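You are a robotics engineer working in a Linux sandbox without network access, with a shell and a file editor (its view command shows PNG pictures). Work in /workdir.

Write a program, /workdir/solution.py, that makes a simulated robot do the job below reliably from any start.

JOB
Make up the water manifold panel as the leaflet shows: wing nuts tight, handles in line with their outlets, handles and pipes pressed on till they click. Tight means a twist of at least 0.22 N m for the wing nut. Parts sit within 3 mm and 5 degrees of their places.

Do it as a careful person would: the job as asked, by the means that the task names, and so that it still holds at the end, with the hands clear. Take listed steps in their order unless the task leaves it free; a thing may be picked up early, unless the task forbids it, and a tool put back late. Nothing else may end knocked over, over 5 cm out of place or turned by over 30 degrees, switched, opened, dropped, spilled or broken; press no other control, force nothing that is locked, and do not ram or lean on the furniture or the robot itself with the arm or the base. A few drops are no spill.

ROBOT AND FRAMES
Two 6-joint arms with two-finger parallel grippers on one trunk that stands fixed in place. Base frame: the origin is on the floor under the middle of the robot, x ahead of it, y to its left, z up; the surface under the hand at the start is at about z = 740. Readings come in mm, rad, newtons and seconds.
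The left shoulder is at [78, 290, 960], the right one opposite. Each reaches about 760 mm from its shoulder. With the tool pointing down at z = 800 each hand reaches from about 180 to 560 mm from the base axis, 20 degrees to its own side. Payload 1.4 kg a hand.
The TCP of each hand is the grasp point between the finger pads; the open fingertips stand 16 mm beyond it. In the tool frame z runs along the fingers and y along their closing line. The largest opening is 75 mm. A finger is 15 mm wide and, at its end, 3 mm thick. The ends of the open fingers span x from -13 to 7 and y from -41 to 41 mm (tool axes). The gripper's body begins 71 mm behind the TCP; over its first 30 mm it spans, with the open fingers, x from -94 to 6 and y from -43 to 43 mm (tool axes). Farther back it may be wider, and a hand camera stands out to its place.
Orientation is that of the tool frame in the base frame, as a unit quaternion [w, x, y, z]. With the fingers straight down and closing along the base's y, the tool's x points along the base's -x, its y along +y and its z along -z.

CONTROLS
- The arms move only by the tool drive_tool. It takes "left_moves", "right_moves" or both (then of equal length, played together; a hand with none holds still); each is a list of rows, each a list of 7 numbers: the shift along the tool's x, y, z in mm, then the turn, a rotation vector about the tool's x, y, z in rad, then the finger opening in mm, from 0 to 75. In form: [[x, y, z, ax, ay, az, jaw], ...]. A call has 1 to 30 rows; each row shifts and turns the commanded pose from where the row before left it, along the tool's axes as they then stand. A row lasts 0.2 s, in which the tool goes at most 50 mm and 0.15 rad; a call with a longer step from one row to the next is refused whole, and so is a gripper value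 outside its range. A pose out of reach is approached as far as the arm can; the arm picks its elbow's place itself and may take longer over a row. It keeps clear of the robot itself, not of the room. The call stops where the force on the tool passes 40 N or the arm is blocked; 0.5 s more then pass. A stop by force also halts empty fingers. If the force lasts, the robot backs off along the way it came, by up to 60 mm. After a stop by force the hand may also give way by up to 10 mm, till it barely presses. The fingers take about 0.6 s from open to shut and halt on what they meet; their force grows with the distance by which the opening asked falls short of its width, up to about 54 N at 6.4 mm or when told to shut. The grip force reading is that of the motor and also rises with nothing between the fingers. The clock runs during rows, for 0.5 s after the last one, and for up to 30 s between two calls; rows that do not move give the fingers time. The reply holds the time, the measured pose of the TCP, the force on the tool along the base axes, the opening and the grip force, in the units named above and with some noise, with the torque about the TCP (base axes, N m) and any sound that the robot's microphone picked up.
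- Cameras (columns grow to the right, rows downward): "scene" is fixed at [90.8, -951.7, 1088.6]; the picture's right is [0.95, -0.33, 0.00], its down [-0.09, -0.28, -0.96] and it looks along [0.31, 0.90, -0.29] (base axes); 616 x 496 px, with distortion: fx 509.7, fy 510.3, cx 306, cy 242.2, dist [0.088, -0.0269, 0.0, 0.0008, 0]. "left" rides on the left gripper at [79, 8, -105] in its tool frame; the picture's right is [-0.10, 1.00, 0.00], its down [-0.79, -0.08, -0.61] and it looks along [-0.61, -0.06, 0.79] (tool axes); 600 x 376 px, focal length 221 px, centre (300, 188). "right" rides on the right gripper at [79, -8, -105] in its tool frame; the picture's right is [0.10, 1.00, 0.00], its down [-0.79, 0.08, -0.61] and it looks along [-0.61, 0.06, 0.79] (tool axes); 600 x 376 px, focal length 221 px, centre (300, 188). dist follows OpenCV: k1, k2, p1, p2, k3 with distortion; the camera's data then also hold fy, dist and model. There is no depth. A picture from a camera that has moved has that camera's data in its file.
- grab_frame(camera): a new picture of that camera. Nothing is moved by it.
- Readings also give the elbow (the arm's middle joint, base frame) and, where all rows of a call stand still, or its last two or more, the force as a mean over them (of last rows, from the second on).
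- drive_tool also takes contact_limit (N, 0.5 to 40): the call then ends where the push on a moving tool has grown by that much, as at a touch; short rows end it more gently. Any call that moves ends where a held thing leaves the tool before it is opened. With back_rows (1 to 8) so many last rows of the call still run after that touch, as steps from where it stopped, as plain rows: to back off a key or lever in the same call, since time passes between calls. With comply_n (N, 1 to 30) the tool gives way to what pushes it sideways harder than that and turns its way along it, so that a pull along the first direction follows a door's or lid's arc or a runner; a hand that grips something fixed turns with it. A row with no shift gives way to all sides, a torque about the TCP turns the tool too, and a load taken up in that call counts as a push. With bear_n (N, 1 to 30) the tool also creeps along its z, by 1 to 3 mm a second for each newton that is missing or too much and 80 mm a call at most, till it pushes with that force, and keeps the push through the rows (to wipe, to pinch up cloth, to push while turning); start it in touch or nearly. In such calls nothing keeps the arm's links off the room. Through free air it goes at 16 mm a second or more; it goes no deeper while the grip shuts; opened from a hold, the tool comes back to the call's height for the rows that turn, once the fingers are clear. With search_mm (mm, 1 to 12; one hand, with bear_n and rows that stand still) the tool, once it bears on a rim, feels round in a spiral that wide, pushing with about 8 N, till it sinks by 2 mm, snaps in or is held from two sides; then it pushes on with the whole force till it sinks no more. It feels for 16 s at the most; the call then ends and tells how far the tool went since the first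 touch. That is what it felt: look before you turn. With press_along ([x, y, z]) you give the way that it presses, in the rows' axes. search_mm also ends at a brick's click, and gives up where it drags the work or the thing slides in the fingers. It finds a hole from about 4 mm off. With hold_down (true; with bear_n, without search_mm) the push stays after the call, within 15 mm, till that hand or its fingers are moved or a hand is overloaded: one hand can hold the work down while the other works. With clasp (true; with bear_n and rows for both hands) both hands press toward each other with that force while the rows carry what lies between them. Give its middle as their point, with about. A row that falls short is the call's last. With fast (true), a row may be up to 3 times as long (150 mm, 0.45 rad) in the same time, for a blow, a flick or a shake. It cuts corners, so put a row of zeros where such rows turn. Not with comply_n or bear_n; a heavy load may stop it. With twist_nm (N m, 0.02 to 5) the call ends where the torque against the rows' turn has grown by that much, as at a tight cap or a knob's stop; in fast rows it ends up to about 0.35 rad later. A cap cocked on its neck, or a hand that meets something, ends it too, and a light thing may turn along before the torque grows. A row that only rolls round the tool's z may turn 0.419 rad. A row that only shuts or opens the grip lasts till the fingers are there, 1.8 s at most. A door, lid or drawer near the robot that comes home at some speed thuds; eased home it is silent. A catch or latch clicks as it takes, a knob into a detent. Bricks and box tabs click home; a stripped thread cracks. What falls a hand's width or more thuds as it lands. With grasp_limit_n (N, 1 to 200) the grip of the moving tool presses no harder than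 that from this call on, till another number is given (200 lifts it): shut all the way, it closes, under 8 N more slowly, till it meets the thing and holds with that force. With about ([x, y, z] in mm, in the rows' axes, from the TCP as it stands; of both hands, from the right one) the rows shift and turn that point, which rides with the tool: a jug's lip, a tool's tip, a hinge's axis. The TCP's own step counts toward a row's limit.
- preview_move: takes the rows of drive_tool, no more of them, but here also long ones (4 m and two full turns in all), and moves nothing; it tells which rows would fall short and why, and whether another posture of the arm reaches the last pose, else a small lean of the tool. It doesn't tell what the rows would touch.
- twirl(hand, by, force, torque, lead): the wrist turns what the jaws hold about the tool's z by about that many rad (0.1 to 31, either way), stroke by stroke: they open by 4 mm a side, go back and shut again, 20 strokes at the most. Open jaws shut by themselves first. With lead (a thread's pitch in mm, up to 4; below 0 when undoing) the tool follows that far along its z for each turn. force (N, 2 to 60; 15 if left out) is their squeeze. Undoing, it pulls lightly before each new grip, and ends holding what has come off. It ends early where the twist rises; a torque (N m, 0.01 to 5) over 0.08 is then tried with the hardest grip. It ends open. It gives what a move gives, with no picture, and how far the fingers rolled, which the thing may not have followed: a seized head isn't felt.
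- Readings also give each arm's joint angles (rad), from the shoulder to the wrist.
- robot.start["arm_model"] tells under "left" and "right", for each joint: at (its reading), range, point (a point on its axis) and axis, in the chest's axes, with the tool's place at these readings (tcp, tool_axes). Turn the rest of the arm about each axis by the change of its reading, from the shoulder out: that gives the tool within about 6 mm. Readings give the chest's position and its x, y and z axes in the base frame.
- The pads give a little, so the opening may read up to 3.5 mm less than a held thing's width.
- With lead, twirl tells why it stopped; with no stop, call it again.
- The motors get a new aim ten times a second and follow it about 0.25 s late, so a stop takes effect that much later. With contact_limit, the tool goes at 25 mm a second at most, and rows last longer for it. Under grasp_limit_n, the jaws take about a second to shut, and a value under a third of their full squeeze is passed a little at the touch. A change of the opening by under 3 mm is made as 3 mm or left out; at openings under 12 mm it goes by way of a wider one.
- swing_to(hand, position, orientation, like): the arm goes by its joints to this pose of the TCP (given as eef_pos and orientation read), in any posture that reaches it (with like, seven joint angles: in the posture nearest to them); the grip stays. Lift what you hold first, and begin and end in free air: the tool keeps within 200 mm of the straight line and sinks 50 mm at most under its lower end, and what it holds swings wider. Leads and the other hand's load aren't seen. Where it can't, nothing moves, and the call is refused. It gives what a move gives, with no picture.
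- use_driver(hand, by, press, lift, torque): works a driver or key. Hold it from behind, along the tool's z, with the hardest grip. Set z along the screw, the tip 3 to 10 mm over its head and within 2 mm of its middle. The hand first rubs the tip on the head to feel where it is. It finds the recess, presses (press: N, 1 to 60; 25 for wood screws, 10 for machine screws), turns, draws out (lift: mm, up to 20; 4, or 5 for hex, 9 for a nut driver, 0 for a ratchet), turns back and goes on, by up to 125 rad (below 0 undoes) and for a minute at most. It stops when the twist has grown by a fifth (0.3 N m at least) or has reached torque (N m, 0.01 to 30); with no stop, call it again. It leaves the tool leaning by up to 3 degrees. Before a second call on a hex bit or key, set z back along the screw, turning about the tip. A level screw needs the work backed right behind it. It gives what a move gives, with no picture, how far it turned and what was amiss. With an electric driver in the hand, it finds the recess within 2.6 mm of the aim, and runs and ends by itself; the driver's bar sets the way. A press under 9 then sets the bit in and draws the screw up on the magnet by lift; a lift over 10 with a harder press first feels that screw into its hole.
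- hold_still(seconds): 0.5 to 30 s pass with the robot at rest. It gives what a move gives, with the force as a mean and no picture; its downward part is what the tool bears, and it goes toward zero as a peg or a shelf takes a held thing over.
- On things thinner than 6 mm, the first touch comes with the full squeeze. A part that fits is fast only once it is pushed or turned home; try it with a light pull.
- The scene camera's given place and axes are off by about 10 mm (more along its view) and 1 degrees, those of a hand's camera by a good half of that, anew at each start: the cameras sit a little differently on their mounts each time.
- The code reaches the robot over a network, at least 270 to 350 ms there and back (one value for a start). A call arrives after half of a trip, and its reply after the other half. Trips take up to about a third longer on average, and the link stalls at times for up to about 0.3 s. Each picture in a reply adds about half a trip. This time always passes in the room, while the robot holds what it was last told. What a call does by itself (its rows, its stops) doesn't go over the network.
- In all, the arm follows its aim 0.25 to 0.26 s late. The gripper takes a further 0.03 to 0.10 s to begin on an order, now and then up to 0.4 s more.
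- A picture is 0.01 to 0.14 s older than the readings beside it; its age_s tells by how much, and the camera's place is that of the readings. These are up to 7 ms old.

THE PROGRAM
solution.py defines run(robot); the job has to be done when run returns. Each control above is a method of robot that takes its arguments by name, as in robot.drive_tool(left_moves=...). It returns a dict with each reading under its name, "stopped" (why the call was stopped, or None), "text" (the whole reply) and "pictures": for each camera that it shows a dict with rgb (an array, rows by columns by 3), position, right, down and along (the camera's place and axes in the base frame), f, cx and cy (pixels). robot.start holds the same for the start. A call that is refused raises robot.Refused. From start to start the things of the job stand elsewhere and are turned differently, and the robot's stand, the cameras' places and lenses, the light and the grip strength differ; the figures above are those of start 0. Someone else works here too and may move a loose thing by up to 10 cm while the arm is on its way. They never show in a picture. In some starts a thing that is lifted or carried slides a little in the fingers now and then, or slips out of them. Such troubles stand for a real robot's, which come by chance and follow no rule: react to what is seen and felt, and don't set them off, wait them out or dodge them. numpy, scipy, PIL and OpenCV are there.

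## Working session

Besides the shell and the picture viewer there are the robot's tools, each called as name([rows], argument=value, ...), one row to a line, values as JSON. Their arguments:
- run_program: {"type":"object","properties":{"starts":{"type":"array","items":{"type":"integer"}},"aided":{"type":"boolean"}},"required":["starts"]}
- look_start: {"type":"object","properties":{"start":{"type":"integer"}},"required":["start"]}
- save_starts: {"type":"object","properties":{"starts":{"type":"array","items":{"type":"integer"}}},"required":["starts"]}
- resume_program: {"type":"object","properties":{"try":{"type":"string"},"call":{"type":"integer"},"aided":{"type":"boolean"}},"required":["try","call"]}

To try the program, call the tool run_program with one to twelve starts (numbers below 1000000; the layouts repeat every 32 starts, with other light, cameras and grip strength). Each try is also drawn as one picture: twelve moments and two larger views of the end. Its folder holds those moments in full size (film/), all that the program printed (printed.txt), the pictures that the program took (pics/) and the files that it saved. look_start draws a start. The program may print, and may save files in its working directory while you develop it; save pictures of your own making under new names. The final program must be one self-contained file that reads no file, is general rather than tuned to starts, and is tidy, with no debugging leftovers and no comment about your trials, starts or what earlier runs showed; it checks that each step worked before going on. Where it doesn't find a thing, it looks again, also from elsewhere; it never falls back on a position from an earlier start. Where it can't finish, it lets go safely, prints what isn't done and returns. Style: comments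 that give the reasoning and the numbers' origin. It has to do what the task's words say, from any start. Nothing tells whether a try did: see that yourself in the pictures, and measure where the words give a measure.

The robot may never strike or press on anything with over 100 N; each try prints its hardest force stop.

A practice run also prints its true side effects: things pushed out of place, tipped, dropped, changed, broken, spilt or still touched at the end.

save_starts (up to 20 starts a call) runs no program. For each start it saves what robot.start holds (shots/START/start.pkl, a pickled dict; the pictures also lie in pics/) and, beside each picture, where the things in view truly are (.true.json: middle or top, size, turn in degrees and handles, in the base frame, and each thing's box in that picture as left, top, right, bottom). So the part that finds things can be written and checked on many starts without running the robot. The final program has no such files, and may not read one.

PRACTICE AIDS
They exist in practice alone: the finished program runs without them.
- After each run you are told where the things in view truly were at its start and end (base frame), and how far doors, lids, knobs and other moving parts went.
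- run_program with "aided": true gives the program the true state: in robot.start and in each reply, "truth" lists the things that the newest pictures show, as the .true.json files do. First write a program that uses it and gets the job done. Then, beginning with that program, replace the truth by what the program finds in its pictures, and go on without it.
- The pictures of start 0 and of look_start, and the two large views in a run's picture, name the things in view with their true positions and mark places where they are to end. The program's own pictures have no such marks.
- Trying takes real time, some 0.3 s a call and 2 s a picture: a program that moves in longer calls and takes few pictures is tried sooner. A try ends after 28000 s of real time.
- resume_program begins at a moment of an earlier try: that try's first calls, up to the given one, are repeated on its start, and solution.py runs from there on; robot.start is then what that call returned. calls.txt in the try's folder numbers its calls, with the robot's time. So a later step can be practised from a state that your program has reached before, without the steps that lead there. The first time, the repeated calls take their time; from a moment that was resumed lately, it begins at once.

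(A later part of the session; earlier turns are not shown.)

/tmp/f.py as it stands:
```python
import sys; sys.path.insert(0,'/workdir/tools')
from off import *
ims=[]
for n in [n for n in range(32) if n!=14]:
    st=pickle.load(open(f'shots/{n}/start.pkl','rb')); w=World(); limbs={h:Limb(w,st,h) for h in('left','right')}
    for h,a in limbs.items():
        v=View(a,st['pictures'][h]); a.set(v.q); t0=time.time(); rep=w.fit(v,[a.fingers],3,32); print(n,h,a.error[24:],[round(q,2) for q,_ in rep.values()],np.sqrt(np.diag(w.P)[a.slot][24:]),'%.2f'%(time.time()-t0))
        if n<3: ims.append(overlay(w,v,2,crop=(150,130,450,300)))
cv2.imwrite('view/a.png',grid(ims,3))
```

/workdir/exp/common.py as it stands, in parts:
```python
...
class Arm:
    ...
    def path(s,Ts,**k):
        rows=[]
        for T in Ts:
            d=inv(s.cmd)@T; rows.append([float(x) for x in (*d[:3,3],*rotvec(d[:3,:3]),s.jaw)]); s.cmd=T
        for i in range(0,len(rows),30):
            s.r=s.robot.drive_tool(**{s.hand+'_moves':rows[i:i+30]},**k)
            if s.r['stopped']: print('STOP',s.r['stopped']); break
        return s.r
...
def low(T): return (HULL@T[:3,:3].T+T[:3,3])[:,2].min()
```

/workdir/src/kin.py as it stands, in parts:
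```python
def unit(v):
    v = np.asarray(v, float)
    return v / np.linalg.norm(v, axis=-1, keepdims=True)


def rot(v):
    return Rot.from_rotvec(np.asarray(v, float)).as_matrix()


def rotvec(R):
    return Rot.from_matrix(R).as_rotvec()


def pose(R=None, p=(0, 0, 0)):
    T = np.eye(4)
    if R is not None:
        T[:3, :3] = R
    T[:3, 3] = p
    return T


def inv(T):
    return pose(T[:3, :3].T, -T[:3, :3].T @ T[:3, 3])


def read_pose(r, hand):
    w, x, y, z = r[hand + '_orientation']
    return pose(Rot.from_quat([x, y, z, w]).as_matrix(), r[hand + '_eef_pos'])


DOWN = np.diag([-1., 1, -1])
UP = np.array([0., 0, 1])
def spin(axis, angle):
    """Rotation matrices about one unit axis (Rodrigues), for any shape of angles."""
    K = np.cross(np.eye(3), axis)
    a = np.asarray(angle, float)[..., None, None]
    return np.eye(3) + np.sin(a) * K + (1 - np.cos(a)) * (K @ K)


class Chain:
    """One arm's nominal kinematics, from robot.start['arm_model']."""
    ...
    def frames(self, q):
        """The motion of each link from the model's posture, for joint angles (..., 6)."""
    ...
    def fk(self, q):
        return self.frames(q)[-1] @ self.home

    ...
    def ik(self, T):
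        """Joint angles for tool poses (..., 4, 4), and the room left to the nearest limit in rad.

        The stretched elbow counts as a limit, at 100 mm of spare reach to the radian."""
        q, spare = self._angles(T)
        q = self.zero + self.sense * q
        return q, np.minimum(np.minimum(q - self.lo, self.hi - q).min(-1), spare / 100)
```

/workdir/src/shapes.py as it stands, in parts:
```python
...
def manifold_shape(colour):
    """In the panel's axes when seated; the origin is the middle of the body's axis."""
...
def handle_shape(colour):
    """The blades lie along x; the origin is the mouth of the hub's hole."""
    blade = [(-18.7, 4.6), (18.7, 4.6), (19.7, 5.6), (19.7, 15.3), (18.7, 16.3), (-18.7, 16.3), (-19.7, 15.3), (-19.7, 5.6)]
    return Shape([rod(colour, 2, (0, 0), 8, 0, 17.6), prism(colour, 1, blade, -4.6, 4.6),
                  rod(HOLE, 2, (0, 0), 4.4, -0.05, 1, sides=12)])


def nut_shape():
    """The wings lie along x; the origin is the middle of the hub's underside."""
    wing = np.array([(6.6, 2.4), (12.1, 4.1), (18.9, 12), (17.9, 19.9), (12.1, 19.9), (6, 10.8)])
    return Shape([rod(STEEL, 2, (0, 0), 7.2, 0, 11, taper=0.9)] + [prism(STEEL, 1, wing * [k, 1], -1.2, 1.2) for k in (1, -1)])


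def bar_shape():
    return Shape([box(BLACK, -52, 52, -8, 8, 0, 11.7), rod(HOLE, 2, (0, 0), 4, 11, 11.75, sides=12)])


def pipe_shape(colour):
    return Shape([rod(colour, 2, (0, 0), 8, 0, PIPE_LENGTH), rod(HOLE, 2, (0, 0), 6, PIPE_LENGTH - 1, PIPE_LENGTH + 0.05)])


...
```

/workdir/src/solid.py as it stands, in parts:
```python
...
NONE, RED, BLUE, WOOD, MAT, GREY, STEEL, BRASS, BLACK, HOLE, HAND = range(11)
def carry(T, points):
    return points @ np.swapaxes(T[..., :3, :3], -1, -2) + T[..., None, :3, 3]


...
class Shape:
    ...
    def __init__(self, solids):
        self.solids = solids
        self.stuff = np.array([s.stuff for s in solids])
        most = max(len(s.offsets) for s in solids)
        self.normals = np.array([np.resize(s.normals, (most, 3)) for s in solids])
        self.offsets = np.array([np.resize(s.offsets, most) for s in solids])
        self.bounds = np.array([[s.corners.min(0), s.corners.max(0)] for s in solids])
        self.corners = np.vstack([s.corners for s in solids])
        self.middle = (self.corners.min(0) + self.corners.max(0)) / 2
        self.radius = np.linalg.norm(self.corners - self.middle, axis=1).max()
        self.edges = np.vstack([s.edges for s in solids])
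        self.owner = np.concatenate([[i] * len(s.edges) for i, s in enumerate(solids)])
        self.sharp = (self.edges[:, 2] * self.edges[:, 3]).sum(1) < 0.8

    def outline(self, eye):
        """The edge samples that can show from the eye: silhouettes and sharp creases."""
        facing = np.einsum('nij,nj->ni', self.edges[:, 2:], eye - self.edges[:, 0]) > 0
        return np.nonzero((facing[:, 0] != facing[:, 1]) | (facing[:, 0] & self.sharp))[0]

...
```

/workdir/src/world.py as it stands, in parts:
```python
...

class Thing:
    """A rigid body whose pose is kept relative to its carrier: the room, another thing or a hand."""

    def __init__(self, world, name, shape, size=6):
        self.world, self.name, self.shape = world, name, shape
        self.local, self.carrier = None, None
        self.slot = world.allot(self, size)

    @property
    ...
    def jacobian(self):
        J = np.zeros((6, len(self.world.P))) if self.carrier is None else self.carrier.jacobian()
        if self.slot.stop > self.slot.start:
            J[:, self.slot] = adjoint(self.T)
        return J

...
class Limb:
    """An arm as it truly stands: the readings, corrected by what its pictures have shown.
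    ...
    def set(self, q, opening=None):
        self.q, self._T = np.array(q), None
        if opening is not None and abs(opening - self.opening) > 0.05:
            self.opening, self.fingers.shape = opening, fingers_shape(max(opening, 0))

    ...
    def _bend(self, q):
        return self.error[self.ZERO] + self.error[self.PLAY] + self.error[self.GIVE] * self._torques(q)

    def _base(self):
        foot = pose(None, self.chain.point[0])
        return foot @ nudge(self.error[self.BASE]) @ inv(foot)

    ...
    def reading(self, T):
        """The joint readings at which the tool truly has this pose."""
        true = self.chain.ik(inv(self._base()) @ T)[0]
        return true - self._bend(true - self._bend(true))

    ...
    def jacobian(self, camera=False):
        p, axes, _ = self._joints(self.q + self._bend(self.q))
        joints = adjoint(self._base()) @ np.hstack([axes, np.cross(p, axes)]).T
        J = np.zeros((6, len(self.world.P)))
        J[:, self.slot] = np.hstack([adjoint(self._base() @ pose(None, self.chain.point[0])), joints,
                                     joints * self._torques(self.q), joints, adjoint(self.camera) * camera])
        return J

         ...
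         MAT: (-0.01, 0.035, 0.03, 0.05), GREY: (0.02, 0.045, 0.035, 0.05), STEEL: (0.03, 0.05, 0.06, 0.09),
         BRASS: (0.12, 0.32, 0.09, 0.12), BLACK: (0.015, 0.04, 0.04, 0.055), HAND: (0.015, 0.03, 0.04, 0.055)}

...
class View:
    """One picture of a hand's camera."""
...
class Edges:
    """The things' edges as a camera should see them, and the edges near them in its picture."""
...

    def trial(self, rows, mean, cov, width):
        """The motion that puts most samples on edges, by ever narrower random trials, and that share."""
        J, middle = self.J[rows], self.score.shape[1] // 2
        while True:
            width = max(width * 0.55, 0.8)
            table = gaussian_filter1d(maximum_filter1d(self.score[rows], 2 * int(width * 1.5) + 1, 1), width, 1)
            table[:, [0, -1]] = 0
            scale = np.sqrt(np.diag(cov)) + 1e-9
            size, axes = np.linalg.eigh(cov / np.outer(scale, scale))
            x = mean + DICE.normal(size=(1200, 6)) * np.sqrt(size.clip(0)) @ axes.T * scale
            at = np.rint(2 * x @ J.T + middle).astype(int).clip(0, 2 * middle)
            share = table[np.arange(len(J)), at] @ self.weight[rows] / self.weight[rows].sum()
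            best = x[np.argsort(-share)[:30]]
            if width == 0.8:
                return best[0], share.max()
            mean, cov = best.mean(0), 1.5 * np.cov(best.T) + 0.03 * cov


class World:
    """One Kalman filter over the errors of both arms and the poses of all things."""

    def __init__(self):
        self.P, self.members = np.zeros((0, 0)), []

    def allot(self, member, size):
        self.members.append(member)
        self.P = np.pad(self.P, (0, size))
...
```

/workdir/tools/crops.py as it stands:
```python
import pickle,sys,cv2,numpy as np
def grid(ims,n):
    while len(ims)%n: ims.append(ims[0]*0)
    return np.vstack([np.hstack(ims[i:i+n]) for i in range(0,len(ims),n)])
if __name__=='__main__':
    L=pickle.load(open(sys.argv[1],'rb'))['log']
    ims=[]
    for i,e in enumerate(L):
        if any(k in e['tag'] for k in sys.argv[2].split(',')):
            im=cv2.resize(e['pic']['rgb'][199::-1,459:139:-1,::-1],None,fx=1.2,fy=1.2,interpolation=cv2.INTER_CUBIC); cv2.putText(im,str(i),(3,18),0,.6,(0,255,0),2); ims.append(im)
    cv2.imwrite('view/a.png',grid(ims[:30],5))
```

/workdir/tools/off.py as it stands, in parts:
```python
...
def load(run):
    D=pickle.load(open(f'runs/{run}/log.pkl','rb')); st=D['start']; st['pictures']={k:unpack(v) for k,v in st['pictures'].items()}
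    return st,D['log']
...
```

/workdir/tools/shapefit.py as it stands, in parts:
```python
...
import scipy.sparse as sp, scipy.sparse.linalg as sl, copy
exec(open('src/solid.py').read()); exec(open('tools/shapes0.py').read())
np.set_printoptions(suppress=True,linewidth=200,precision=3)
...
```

```bash
cd /workdir && pkill -f refine.py; pkill -f "for R in"; python3 - <<'E'
s=open('src/world.py').read()
old=s[s.index("    def trial("):s.index("class World:")]
new='''    def trial(self, rows, mean, cov, doubt):
        """The motion that puts most samples on edges, by ever narrower random trials, and that share."""
        J, middle = self.J[rows], self.score.shape[1] // 2
        x, width = mean + scatter(cov, int(min(500 * doubt, 5000))), min(0.6 * doubt, 3.5)
        while True:
            table = gaussian_filter1d(maximum_filter1d(self.score[rows], 2 * int(width * 1.3) + 1, 1), width, 1)
            table[:, [0, -1]] = 0
            at = np.rint(2 * x @ J.T + middle).astype(int).clip(0, 2 * middle)
            share = table[np.arange(len(J)), at] @ self.weight[rows] / self.weight[rows].sum()
            x = x[np.argsort(-share)[:50]]
            if width < 0.9:
                return x[0], share.max()
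            near = np.linalg.solve(np.eye(6) + cov @ J.T @ J * 6 / len(J) / width ** 2, cov)
            x, width = np.vstack([x, np.repeat(x, 30, 0) + scatter(near, 1500)]), width * 0.75


'''
s=s.replace(old,new).replace('''class Thing:''','''def scatter(cov, count):
    scale = np.sqrt(np.diag(cov).clip(1e-18))
    size, axes = np.linalg.eigh(cov / np.outer(scale, scale))
    return DICE.normal(size=(count, len(cov))) * np.sqrt(size.clip(0)) @ axes.T * scale


class Thing:''')
open('src/world.py','w').write(s)
E
sed -i 's/if n<3: ims/if min(q for q,_ in rep.values())<.6: ims/' /tmp/f.py; OMP_NUM_THREADS=1 python3 /tmp/f.py | awk '{printf "%s%s %s | ", $1, substr($2,1,1), $0 ~ /float64/ ? substr($0, index($0,"float64")+8,4) : ""}'; echo; ps aux | grep refine | head -3
```

```text
0l 0.19 | 0r 0.76 | 1l 0.71 | 1r 0.93 | 2l 0.85 | 2r 0.84 | 3l 0.9) | 3r 0.87 | 4l 0.9) | 4r 0.76 | 5l 0.94 | 5r 0.85 | 6l 0.81 | 6r 0.66 | 7l 0.83 | 7r 0.86 | 8l 0.78 | 8r 0.88 | 9l 0.83 | 9r 0.92 | 10l 0.35 | 10r 0.23 | 11l 0.95 | 11r 0.84 | 12l 0.9) | 12r 0.87 | 13l 0.83 | 13r 0.87 | 15l 0.77 | 15r 0.93 | 16l 0.58 | 16r 0.61 | 17l 0.08 | 17r 0.26 | 18l 0.81 | 18r 0.8) | 19l 0.7) | 19r 0.77 | 20l 0.88 | 20r 0.88 | 21l 0.18 | 21r 0.78 | 22l 0.78 | 22r 0.82 | 23l 0.69 | 23r 0.77 | 24l 0.76 | 24r 0.7) | 25l 0.9) | 25r 0.74 | 26l 0.72 | 26r 0.85 | 27l 0.76 | 27r 0.79 | 28l 0.14 | 28r 0.6) | 29l 0.77 | 29r 0.67 | 30l 0.68 | 30r 0.72 | 31l 0.57 | 31r 0.7) | 
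agent     1532  0.0  0.0   4320  2636 ?        S    18:30   0:00 grep refine
```

View /workdir/view/a.png

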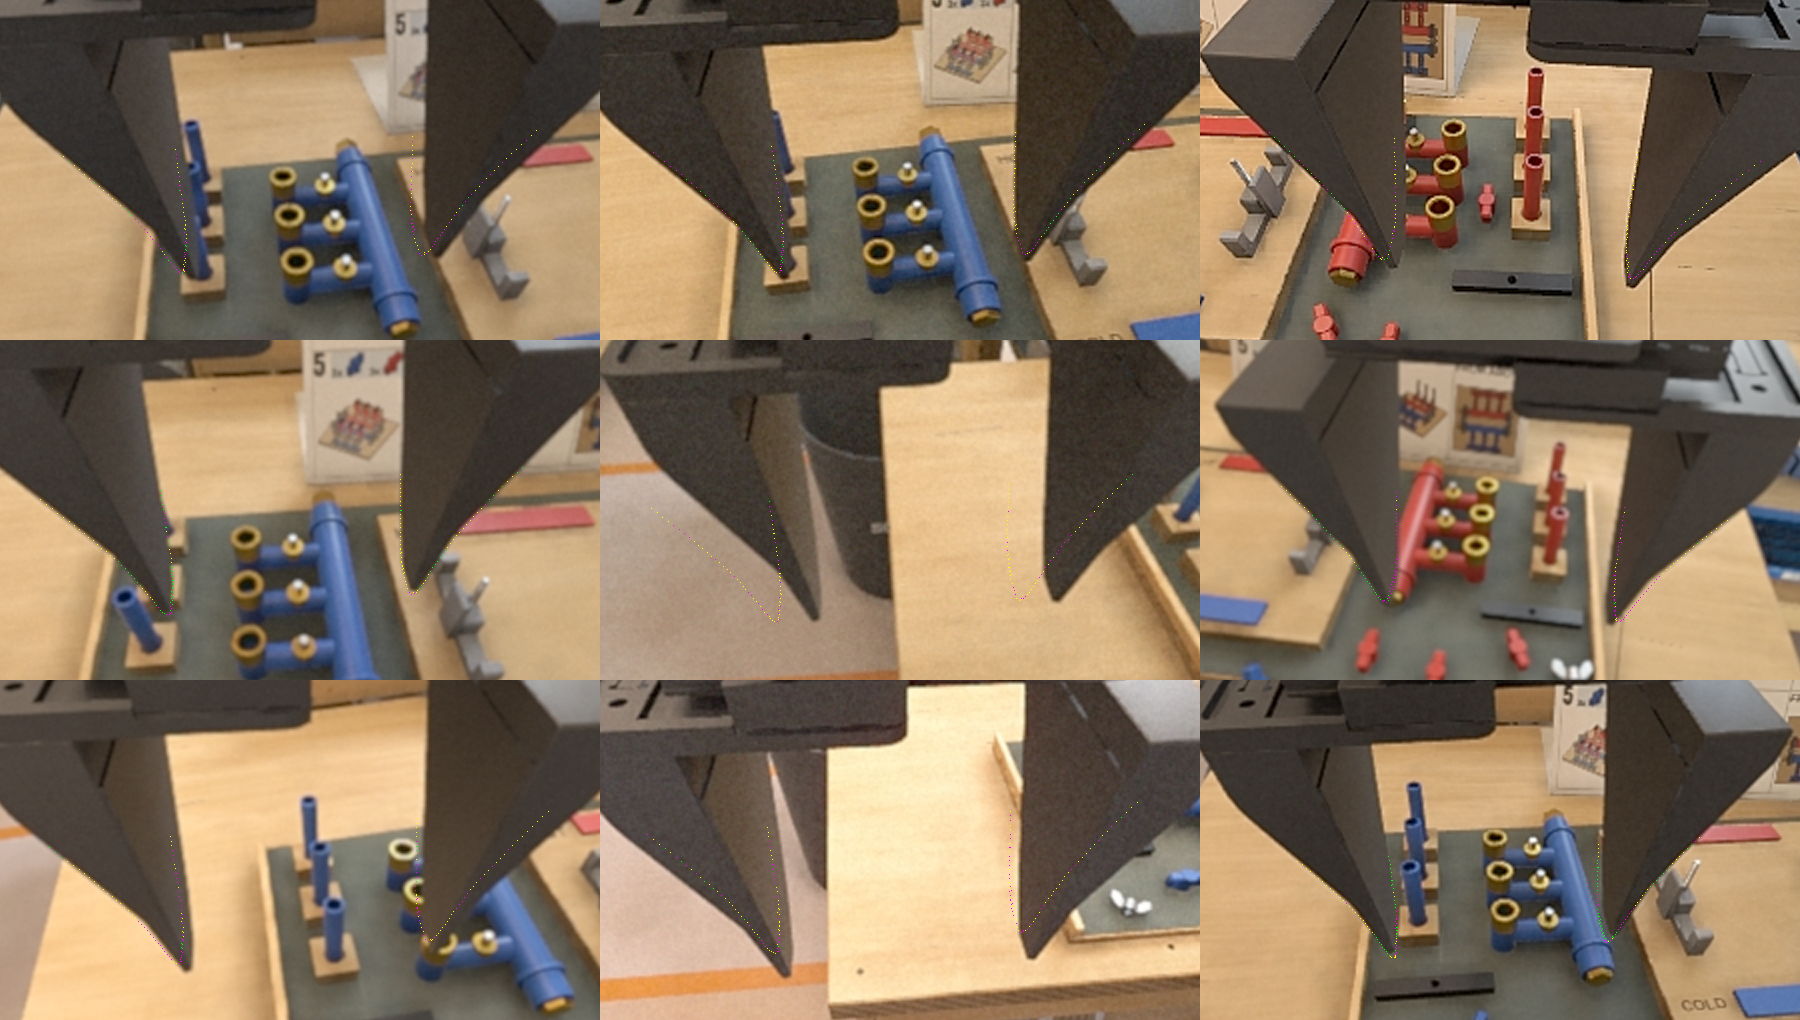

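```bash
cd /workdir && kill $(pgrep -f "tools/refine") 2>/dev/null; sleep 1; kill $(pgrep -f "tools/refine") 2>/dev/null; sleep 1; kill $(pgrep -f "tools/refine") 2>/dev/null; cat > /tmp/d.py <<'E'
import sys; sys.path.insert(0,'/workdir/tools')
from off import *
st=pickle.load(open(f'shots/17/start.pkl','rb')); w=World(); a=Limb(w,st,'left'); v=View(a,st['pictures']['left']); a.set(v.q)
e=Edges(v,[a.fingers],[a.palm],32); A=a.fingers.jacobian()-a.jacobian(camera=True); cov=A@w.P@A.T
print(len(e.uv),e.border.sum(),e.score.max(1)[::8],e.offset[np.arange(len(e.uv)),e.score.argmax(1)][::8])
J=e.J; print(np.sqrt(((J@cov)*J).sum()/len(J))); x,s=e.trial(np.arange(len(J)),np.zeros(6),cov,9); print(s,(J@x)[::8])
print(np.sqrt(((scatter(cov,1000)@J.T)**2).mean()))
E
OMP_NUM_THREADS=1 python3 /tmp/d.py; grep -n "def trial" -A3 src/world.py
```

```text
171 171 [0.673 0.879 0.485 0.879 0.862 0.862 0.54  0.436 0.435 0.387 0.461 0.513 0.436 0.021 0.46  0.46  0.238 0.158 0.366 0.252 0.202 0.946] [ 17.353  16.726 -20.198  16.726  13.609  13.609  -8.073 -20.66   -3.821 -28.754 -23.595 -17.565  25.294 -30.018  29.874  29.874 -21.837 -15.507 -21.601   3.409 -16.054 -18.063]
9.82511574646932
0.21594820885825802 [ 20.031  20.295 -20.135  20.295  20.331  20.331 -20.438 -18.183 -20.915 -18.594 -17.496 -17.821  16.612  -1.959  16.479  16.479 -17.807 -16.212 -18.26  -16.897 -16.782 -17.603]
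9.9019342059235
283:    def trial(self, rows, mean, cov, doubt):
284-        """The motion that puts most samples on edges, by ever narrower random trials, and that share."""
285-        J, middle = self.J[rows], self.score.shape[1] // 2
286-        x, width = mean + scatter(cov, int(min(500 * doubt, 5000))), min(0.6 * doubt, 3.5)
```

```bash
cd /workdir && sed -i 's/HAND: (0.015, 0.03, 0.04, 0.055)/HAND: (0.01, 0.01, 0.09, 0.12)/' src/world.py && OMP_NUM_THREADS=1 python3 /tmp/f.py | awk '{printf "%s%s %s | ", $1, substr($2,1,1), $0 ~ /float64/ ? substr($0, index($0,"float64")+8,4) : ""}'; echo; pgrep -f tools/refine
```

```text
0l 0.79 | 0r 0.83 | 1l 0.97 | 1r 0.96 | 2l 0.87 | 2r 0.93 | 3l 0.94 | 3r 0.88 | 4l 0.93 | 4r 0.91 | 5l 0.96 | 5r 0.9) | 6l 0.85 | 6r 0.81 | 7l 0.82 | 7r 0.9) | 8l 0.89 | 8r 0.94 | 9l 0.9) | 9r 0.94 | 10l 0.75 | 10r 0.86 | 11l 0.96 | 11r 0.84 | 12l 0.97 | 12r 0.9) | 13l 0.97 | 13r 0.95 | 15l 0.96 | 15r 0.93 | 16l 0.91 | 16r 0.94 | 17l 0.93 | 17r 0.94 | 18l 0.96 | 18r 0.87 | 19l 0.9) | 19r 0.85 | 20l 0.9) | 20r 0.9) | 21l 0.78 | 21r 0.93 | 22l 0.95 | 22r 0.9) | 23l 0.95 | 23r 0.91 | 24l 0.97 | 24r 0.94 | 25l 0.92 | 25r 0.89 | 26l 0.76 | 26r 0.87 | 27l 0.9) | 27r 0.84 | 28l 0.94 | 28r 0.89 | 29l 0.78 | 29r 0.88 | 30l 0.89 | 30r 0.9) | 31l 0.81 | 31r 0.86 | Traceback (most recent call last):
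  File "/tmp/f.py", line 9, in <module>
    cv2.imwrite('view/a.png',grid(ims,3))
                             ~~~~^^^^^^^
  File "/workdir/tools/crops.py", line 4, in grid
    return np.vstack([np.hstack(ims[i:i+n]) for i in range(0,len(ims),n)])
           ~~~~~~~~~^^^^^^^^^^^^^^^^^^^^^^^^^^^^^^^^^^^^^^^^^^^^^^^^^^^^^^
    return _nx.concatenate(arrs, 0, dtype=dtype, casting=casting)
           ~~~~~~~~~~~~~~~^^^^^^^^^^^^^^^^^^^^^^^^^^^^^^^^^^^^^^^
ValueError: need at least one array to concatenate
```

```bash
cd /workdir && (export OMP_NUM_THREADS=1; nohup sh -c 'for R in 1.5 1.2 1.2 1; do FING=1 python3 tools/refine.py $R 005_start0 005_start10 005_start13 | tail -3; done' > /tmp/refine.log 2>&1 &) 
cat > src/space.py <<'E'


# ---------------------------------------------------------------- free space

def _hand_points():
    """Points on the hand's skin, the side to which the jaws move each, and the margin that each wants."""
    sections = np.vstack([FINGER, [-61, -92, 5, 2.7, 31]])
    rows = []
    for z in (15.5, 13, 10, 6, 2, -3, -8, -14, -20, -27, -34, -42, -51, -61):
        x0, x1, y0, y1 = (np.interp(-z, -sections[:, 0], column) for column in sections.T[1:])
        depth = 15.5 - z
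        for x in np.linspace(x0, x1, int((x1 - x0) / (5 + depth / 8)) + 2):
            rows += [(x, side * y, z, side, 1 + depth / 16) for side in (1, -1) for y in (y0, y1)]
    rows += [(x, y, -71, 0, 6) for x in np.linspace(-94, 6, 6) for y in np.linspace(-43, 43, 6)]
    rows += [(x, y, -101, 0, 7) for x in np.linspace(-94, 6, 5) for y in (-46, 0, 46)]
    rows += [(92 + x, y, -116 + z, 0, 8) for x, z in ((-17, 0), (17, 0), (0, 17), (0, -17), (-45, 0), (-75, 0)) for y in (-15, 15)]
    rows += [(x, y, z, 0, 9) for z in (-135, -165, -200) for x, y in
             ((-5, 0), (-25, 32), (-25, -32), (-60, 38), (-60, -38), (-100, 36), (-100, -36), (-132, 15), (-132, -15))]
    rows = np.array(rows, 'f4')
    return rows[:, :3], rows[:, 3:4] * np.array([0, 0.5, 0], 'f4'), rows[:, 4]


SKIN, SKIN_OPENS, SKIN_MARGIN = _hand_points()


def skin(opening):
    return SKIN + SKIN_OPENS * np.asarray(opening, 'f4')[..., None, None]


class Relief:
    """The room as a map of heights on a 1 mm grid, as one arm has to mind it."""
    CORNER, SIZE = np.array([0, -850]), (950, 1500)
    STEPS = np.array([0, 1, 2, 4, 7, 11, 17], 'f4')   # the map is also kept widened by so many mm
    STAND = 175, 893   # the front edge and the top of the plate that carries the arms

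    def __init__(self, things, tray, other=None):
        height = np.full(self.SIZE, BENCH_Z, 'f4')
        height[:self.STAND[0], 350:1350] = self.STAND[1]
        tops = [carry(thing.T, solid.corners) for thing in things for solid in thing.shape.solids]
        # The leaflet stands 220 mm or more behind the tray's middle and leans back by about 28 degrees.
        tops += [carry(tray, box(NONE, 205 + h / 2.2, 400, -300, 300, 0, h + 15).corners) for h in range(0, 280, 15)]
        if other is not None:
            tops += [rod(NONE, 2, p[:2], 125, 0, 1400).corners for p in (other.chain.point[0], other.T[:3, 3])]
        for corners in sorted(tops, key=lambda c: c[:, 2].max()):
            if corners[:, 2].max() > BENCH_Z:
                hull = cv2.convexHull(np.rint((corners[:, :2] - self.CORNER)[:, ::-1] * 8).astype('i4'))
                cv2.fillConvexPoly(height, hull, float(corners[:, 2].max()), shift=3)
        self.height, maps = height, [height]
        for r in range(int(self.STEPS[-1])):
            height = cv2.dilate(height, cv2.getStructuringElement(cv2.MORPH_RECT if r % 3 == 1 else cv2.MORPH_CROSS, (3, 3)))
            if r + 1 in self.STEPS:
                maps.append(height)
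        self.maps = np.array(maps).reshape(len(maps), -1)

    def cells(self, p):
        i = np.rint(p[..., :2] - self.CORNER).astype('i4')
        return i[..., 0].clip(0, self.SIZE[0] - 1) * self.SIZE[1] + i[..., 1].clip(0, self.SIZE[1] - 1)

    def top(self, p, step=0):
        return self.maps[step][self.cells(p)]

    def gap(self, p):
        """About how far points are from what stands there; a gap below counts double, as heights are surer."""
        cells, gap = self.cells(p), -99
        for r, heights in zip(self.STEPS, self.maps):
            gap = np.maximum(gap, np.minimum(r + 0.5, 2 * (p[..., 2] - heights[cells])))
        return gap

    def slack(self, T, opening, held=None):
        """The hand's least gap at each of these poses, as a multiple of the margin that it wants."""
        T, slack = T.astype('f4'), np.zeros(len(T))
        opening = np.broadcast_to(opening, len(T))
        for i in range(0, len(T), 500):
            part = slice(i, i + 500)
            slack[part] = (self.gap(carry(T[part], skin(opening[part]))) / SKIN_MARGIN).min(1)
        return slack if held is None else np.minimum(slack, self.gap(carry(T, held)).min(1) / 2)

    def hides(self, eyes, p):
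        """Whether something stands between each eye and the point; the first 25 mm are its own."""
        way = eyes - p
        steps = p + unit(way)[:, None] * np.arange(25, 200, 3)[:, None]
        steps = np.where(np.linalg.norm(steps - p, axis=2, keepdims=True) < np.linalg.norm(way, axis=1)[:, None, None], steps, eyes[:, None])
        return (self.top(steps, 4) > steps[..., 2]).any(1)
E
cat > src/arm.py <<'E'


# ---------------------------------------------------------------- moving

class Trouble(Exception):
    """A step did not work; the message says how."""


def tool(azimuth, lean, roll=0):
    """The fingers lean from straight down toward the azimuth, and the hand is rolled about them."""
    return spin(UP, azimuth) @ spin([0, -1, 0], lean) @ spin(UP, roll) @ DOWN


def poses(R, p):
    T = np.zeros(np.broadcast_shapes(R.shape[:-2], np.shape(p)[:-1]) + (4, 4))
    T[..., :3, :3], T[..., :3, 3], T[..., 3, 3] = R, p, 1
    return T


def moved(T, shift):
    return poses(T[..., :3, :3], T[..., :3, 3] + shift)


def backed(T, way):
    return moved(T, -way * T[..., :3, 2])


def apart(A, B):
    """The distance and the angle between two poses."""
    return np.linalg.norm(A[:3, 3] - B[:3, 3]), np.linalg.norm(rotvec(A[:3, :3].T @ B[:3, :3]))


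def between(A, B, step, turn):
    distance, angle = apart(A, B)
    count = int(max(distance / step, angle / turn)) + 1
    v = rotvec(A[:3, :3].T @ B[:3, :3])
    return [pose(A[:3, :3] @ rot(v * t), A[:3, 3] + (B[:3, 3] - A[:3, 3]) * t) for t in np.arange(1, count + 1) / count]


class Arm(Limb):
    """Poses given to it are true ones; its aim is the pose last commanded, in the readings' terms."""

    def __init__(self, world, robot, hand):
        super().__init__(world, robot.start, hand)
        self.robot, self.side = robot, 1 if hand == 'left' else -1
        self.aim, self.jaw = read_pose(robot.start, hand), 75.0
        self.other = self.held = self.reply = None
        self.rest = np.array([-self.side * 1.05 * -self.chain.sense[0] * -1, -0.35, 1.75, 1.45, np.pi / 2, 0])

    @property
    def read(self):
        return self.chain.fk(self.q)

    def note(self, reply):
        for arm in self, self.other:
            arm.reply = reply
            arm.set(arm.chain.ik(read_pose(reply, arm.hand))[0], reply[arm.hand + '_opening'])

    def drive(self, aims, rest=0, **how):
        """Runs through these aims and rests; returns why it was stopped, if it was."""
        rows = []
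        for aim in list(aims) + [None] * rest:
            step = np.eye(4) if aim is None else inv(self.aim) @ aim
            rows.append([float(x) for x in (*step[:3, 3], *rotvec(step[:3, :3]), self.jaw)])
            self.aim = self.aim @ step
        for first in range(0, len(rows), 30):
            self.note(self.robot.drive_tool(**{self.hand + '_moves': rows[first:first + 30]}, **how))
            if self.reply['stopped'] or 'bear_n' in how:
                self.aim = self.read
            if self.reply['stopped']:
                return self.reply['stopped']

    def grip(self, opening, **how):
        self.jaw = float(np.clip(opening, 0, 75))
        self.drive([], 3, **how)

    def line(self, T, step=10, rest=1, **how):
        """Goes straight to a pose, keeping the lead that the aim has over the soft joints."""
        lead = self.chain.ik(self.aim)[0] - self.q
        return self.drive(between(self.aim, self.chain.fk(self.reading(T) + lead), step, 0.1), rest, **how)

    def settle(self, T, within=0.6, tries=3):
        """Corrects what the joints' friction and sag have left."""
        for _ in range(tries):
            distance, angle = apart(self.T, T)
            if distance < within and angle < within / 40:
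                break
            self.line(T, 5, 2)

    def reaches(self, T, relief):
        """The room to the joints' limits at these poses; below 0 also where the forearm comes too low."""
        room = self.room(T)
        near = np.nonzero(room > 0)[0]
        if len(near):
            F = self.chain.frames(self.chain.ik(inv(self._base()) @ T[near])[0])[2]
            elbow, joint = self.chain.point[2:4]
            forearm = carry(self._base() @ F, joint + np.outer([-0.1, 0, 0.1, 0.2, 0.35], elbow - joint))
            room[near[(forearm[..., 2] - relief.top(forearm, -1)).min(1) < 50]] = -1
        return room

    def held_points(self):
        return None if self.held is None else carry(self.held.local, self.held.shape.points).astype('f4')

    def way_to(self, q, relief):
        """Joint angles along a free way to q: the straight one, raised at the shoulder as far as needed."""
        t = np.linspace(0, 1, 121)[:, None]
        best, best_slack = None, -np.inf
        for lift, early in [(0, 0)] + [(lift, early) for lift in (0.08, 0.18, 0.3, 0.5) for early in (0, 0.15)]:
            along = np.clip((t - early) / (1 - 2 * early), 0, 1)
            way = self.q + (q - self.q) * along
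            way[:, 1] -= lift * np.sin(np.pi * np.minimum(np.minimum(t, 1 - t) * 2, 0.5))[:, 0]
            T = self._base() @ self.chain.fk(way + self._bend(self.q) * (1 - along) + self._bend(q) * along)
            slack = relief.slack(T, max(self.opening, self.jaw), self.held_points())
            # The moving tool trails and cuts corners, so the margin grows away from both ends.
            from_end = np.minimum(*(np.linalg.norm(T[:, :3, 3] - end[:3, 3], axis=1) for end in (T[0], T[-1])))
            wanted = np.minimum(min(slack[0], slack[-1], 1) - 0.2 + from_end / 25, 1.9)
            if (slack - wanted).min() > best_slack:
                best, best_slack = way, (slack - wanted).min()
            if best_slack >= 0:
                break
        return best if best_slack > -0.8 else None

    def go(self, T, relief, rest=3):
        """Takes the hand through free air to a pose."""
        if max(np.divide(apart(self.aim, self.read), (5, 0.04))) > 1:
            self.aim = self.read
        way = self.way_to(self.reading(T), relief)
        if way is None:
            raise Trouble('no free way for the %s arm' % self.hand)
        way += np.linspace(1, 0, len(way))[:, None] * (self.chain.ik(self.aim)[0] - self.q)
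        A = self.chain.fk(way)
        turns = np.arccos(np.clip((np.einsum('nij,nij->n', A[1:, :3, :3], A[:-1, :3, :3]) - 1) / 2, -1, 1))
        rows = np.r_[0, np.cumsum(np.maximum(np.linalg.norm(np.diff(A[:, :3, 3], axis=0), axis=1) / 36, turns / 0.13))]
        # The speed rises over the first three rows and falls over the last three.
        count = int(rows[-1]) + 5
        speed = np.minimum(np.minimum(np.arange(count), np.arange(count)[::-1]) + 1, 4)
        at = np.cumsum(speed) / speed.sum() * rows[-1]
        stopped = self.drive(self.chain.fk(np.array([np.interp(at, rows, joint) for joint in way.T]).T), rest)
        if stopped or apart(self.T, T)[0] > 25:
            self.aim = self.read
            raise Trouble('the %s arm fell short: %s' % (self.hand, stopped))

    def picture(self):
        view = View(self, self.robot.grab_frame(camera=self.hand)['pictures'][self.hand])
        self.set(view.q)
        self.age()
        return view
E
python3 - <<'E'
s=open('/workdir/src/arm.py').read()
s=s.replace("np.array([-self.side * 1.05 * -self.chain.sense[0] * -1, -0.35, 1.75, 1.45, np.pi / 2, 0])","np.array([-self.side * 1.05, -0.2, 1.9, 1.35, np.pi / 2, 0])   # hand down, out at its own side")
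open('/workdir/src/arm.py','w').write(s)
E
cat > /tmp/d.py <<'E'
import sys; sys.path.insert(0,'/workdir/tools')
from off import *
st=pickle.load(open(f'shots/17/start.pkl','rb'))
for h,s in(('left',1),('right',-1)):
    c=Chain(st,h); print(c.fk([-s*1.05,-.2,1.9,1.35,np.pi/2,0]))
for n in range(32):
    if n!=14: st=pickle.load(open(f'shots/{n}/start.pkl','rb')); print(np.round(st['left_eef_pos']),np.round(st['right_eef_pos']),end=';')
E
OMP_NUM_THREADS=1 python3 /tmp/d.py
```

```text
[[  -0.495   -0.867    0.045  157.667]
 [  -0.864    0.498    0.079  470.495]
 [  -0.091    0.      -0.996 1003.366]
 [   0.       0.       0.       1.   ]]
[[  -0.496   -0.867    0.045  157.649]
 [  -0.864    0.498    0.079 -129.597]
 [  -0.091    0.      -0.996 1003.368]
 [   0.       0.       0.       1.   ]]
[302. 145. 994.] [ 258. -462.  993.];[286. 425. 993.] [ 230. -494.  994.];[273.  35. 994.] [ 298. -263.  994.];[270.  47. 994.] [ 317. -240. 1026.];[293. 163. 994.] [ 261. -457.  992.];[315. 112. 996.] [ 237. -488. 1027.];[318. 234. 994.] [ 280. -430.  993.];[ 261.   79. 1023.] [ 238. -486.  994.];[297. 154. 994.] [ 269. -448.  992.];[308. 134. 994.] [ 265. -449.  992.];[301. 145. 994.] [ 262. -455.  992.];[276. 433. 994.] [ 238. -484.  994.];[296. 399. 991.] [ 208. -512. 1021.];[283. 422. 993.] [ 229. -494.  993.];[264. 450. 990.] [ 254. -470.  994.];[304. 138. 994.] [ 311. -125.  994.];[285. 424. 992.] [ 230. -493. 1022.];[286. 422. 992.] [ 228. -494.  994.];[344. 267. 995.] [ 290. -414.  993.];[331. 219. 994.] [ 278. -430.  992.];[327. 280. 994.] [ 291. -411.  992.];[ 253.  467. 1019.] [ 300. -146.  994.];[253. 467. 994.] [ 265. -454.  994.];[284. 428. 992.] [ 231. -490. 1028.];[299. 148. 994.] [ 268. -450.  994.];[336. 210. 994.] [ 284. -422.  992.];[ 321.  233. 1019.] [ 287.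 -421.  994.];[238. 487. 993.] [ 277. -431.  992.];[353. 243. 994.] [ 288. -421.  994.];[293. 164. 995.] [ 269. -448.  993.];[273.  29. 994.] [ 284. -277.  994.];
```

```bash
cd /workdir && sed -i 's/np.array(\[-self.side \* 1.05, -0.2/np.array([-1.05, -0.2/' src/arm.py && python3 - <<'E'
s=open('src/solid.py').read()
s=s.replace('''    def outline(self, eye):''','''    def depth(self, p, margin):
        """How deep each point lies in the shape, or less than 0 outside it; exact within the margin."""
        flat = p.reshape(-1, 3)
        depth = np.full(len(flat), -float(margin))
        close = np.nonzero(np.linalg.norm(flat - self.middle, axis=1) < self.radius + margin)[0]
        for solid, (low, high) in zip(self.solids, self.bounds):
            near = close[((flat[close] > low - margin) & (flat[close] < high + margin)).all(1)]
            depth[near] = np.maximum(depth[near], (solid.offsets - flat[near] @ solid.normals.T).min(1))
        return depth.reshape(p.shape[:-1])

    def outline(self, eye):''')
s=s.replace('''        self.owner = np.concatenate([[i] * len(s.edges) for i, s in enumerate(solids)])
''','''        spaced = np.vstack([self.corners, self.edges[:, 0]])
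        self.points = spaced[np.unique(np.rint(spaced / (3 + self.radius / 12)), axis=0, return_index=True)[1]]
''')
open('src/solid.py','w').write(s)
E
cat > src/plan.py <<'E'


# ---------------------------------------------------------------- grips and routes

X, Y, Z = np.eye(3)
NEVER = 1e3   # the cost of what cannot be done


def round_about(axis, first, angles):
    return [spin(axis, a) @ first for a in np.radians(angles)]


class Kind:
    """A sort of part: its shape, how it can lie, what turns leave it the same, and how it can be held.

    A pinch is a point of the part, the closing lines through it, its width there, how far
    beyond the TCP that point may lie, and a cost that grows as the hold gets less sure."""

    def __init__(self, name, shape, rests, same, pinches, clear=5, mass=0.0):
        self.name, self.shape, self.mass = name, shape, mass
        self.rests = [self.resting(spin(X, np.radians(a))) for a in rests]
        self.same = np.array([pose(R, shape.middle * Z - R @ (shape.middle * Z)) for R in same])
        grips = []
        for point, lines, width, depths, cost in pinches:
            for y in lines + [-y for y in lines]:
                for z in round_about(y, unit(np.cross(y, np.cross(y, Z)) if abs(y[2]) < 0.9 else X), range(0, 360, 10)):
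                    R = np.array([np.cross(y, z), y, z]).T
                    # The pad's middle lies 2 mm to the fingers' wide side; near their tips it holds less well.
                    grips += [(pose(R, point - R @ [-2 + max(d - 10, 0) / 2, 0, d]), width, cost + max(d - 6, 0) ** 2 / 40) for d in depths]
        T, width, cost = map(np.array, zip(*grips))
        fits = shape.depth(carry(T, skin(width)), 1).max(1) < 0.8
        for way in (0, 8, 16, 28):
            fits[fits] = shape.depth(carry(backed(T[fits], way), skin(width[fits] + 2 * clear)), 3).max(1) < -2
        self.grips, self.width, self.cost = T[fits], width[fits], cost[fits]
        self.opening = self.width + 2 * clear

    def resting(self, R):
        """The pose in which the part, turned so, touches a plane with its middle over the origin."""
        return pose(R, np.r_[-(R @ self.shape.middle)[:2], -(self.shape.corners @ R[2]).min()])


def manifold_kind(colour):
    side = 1 if colour == RED else -1
    # The middle branch lies under the centre of mass; the body offers room between the branches.
    pinches = [(np.array([side * x, 0, 0]), round_about(X, Y, range(-40, 41, 10)), 20.3, (8,), 0) for x in (33, 41)]
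    pinches += [(np.array([0, y, 0]), round_about(Y, X, range(-30, 31, 10)), 30.4, (8,), 0.6) for y in (25, -25)]
    return Kind('hot manifold' if colour == RED else 'cold manifold', manifold_shape(colour), (0,), [np.eye(3)], pinches, mass=0.3)


def bar_kind():
    pinches = [(np.array([x, 0, z]), [Y], 16, (8, 11, 12.5), abs(x) / 60) for x in (-30, -24, 0, 24, 30) for z in (3.5, 8.5)]
    pinches += [(np.array([0, 0, 6]), [Z], 12, (8, 11), 0)]
    same = [spin(Z, a) @ spin(X, b) for a in (0, np.pi) for b in (0, np.pi)]
    return Kind('clamp bar', bar_shape(), (0, 90), same, pinches)


def nut_kind():
    pinches = [(np.array([0, 0, 6.5]), [Y], 13.6, (8, 11, 12.5), 0), (np.array([0, 0, 14.5]), [X], 37.6, (8, 10.5, 12.5), 0.3)]
    return Kind('wing nut', nut_shape(), (0, 90), [np.eye(3), spin(Z, np.pi)], pinches)


def handle_kind(colour):
    pinches = [(np.array([0, 0, 10]), [Y], 16, (7, 10, 12), 0), (np.array([0, 0, 10]), [X], 39.6, (7, 10, 12), 0.1),
               (np.array([0, 0, 8.5]), [Z], 17, (7, 10, 12), 0.1)]
    return Kind('red handle' if colour == RED else 'blue handle', handle_shape(colour), (0, 87, 180),
                [np.eye(3), spin(Z, np.pi)], pinches)


def pipe_kind(colour):
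    pinches = [(np.array([0, 0, z]), round_about(Z, X, range(0, 180, 15)), 16, depths, cost)
               for z, depths, cost in ((72, (0, 9), 0), (18, (0, 9), 0))]
    same = [spin(Z, a) @ spin(X, b) for a in np.radians(range(0, 360, 15)) for b in (0, np.pi)]
    return Kind('red pipe' if colour == RED else 'blue pipe', pipe_shape(colour), (0, 90), same, pinches)


def grip_costs(arm, relief, kind, places, rise, lean_cost=1.0):
    """What it costs to have each grip on the part at each of these places, and to get to and from it."""
    T = (places[:, None] @ kind.grips).reshape(-1, 4, 4)
    opening, cost = np.tile(kind.opening, len(places)), np.full(len(T), NEVER)
    lean = np.arccos(np.clip(-T[:, 2, 2], -1, 1))
    ok = np.nonzero(lean < 0.92)[0]
    room, slack = np.full((2, len(T)), 9.)
    ways = lambda T: (T, backed(T, 35), moved(T, rise * UP))
    for k in range(3):
        room[ok] = np.minimum(room[ok], arm.reaches(ways(T[ok])[k], relief))
        ok = ok[room[ok] > 0.04]
    for way in (0, 14, 35):
        slack[ok] = np.minimum(slack[ok], relief.slack(backed(T[ok], way), opening[ok]))
        ok = ok[slack[ok] > 0.55]
    # A closing line that slopes shoves the part with its lower finger.
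    cost[ok] = lean_cost * (lean[ok] / 0.6) ** 2 + 1.2 / slack[ok] ** 2 + 0.08 / room[ok] + 3 * T[ok, 2, 1] ** 2
    return cost.reshape(len(places), -1)
E
cat /tmp/refine.log
```

```text
(no output)
```

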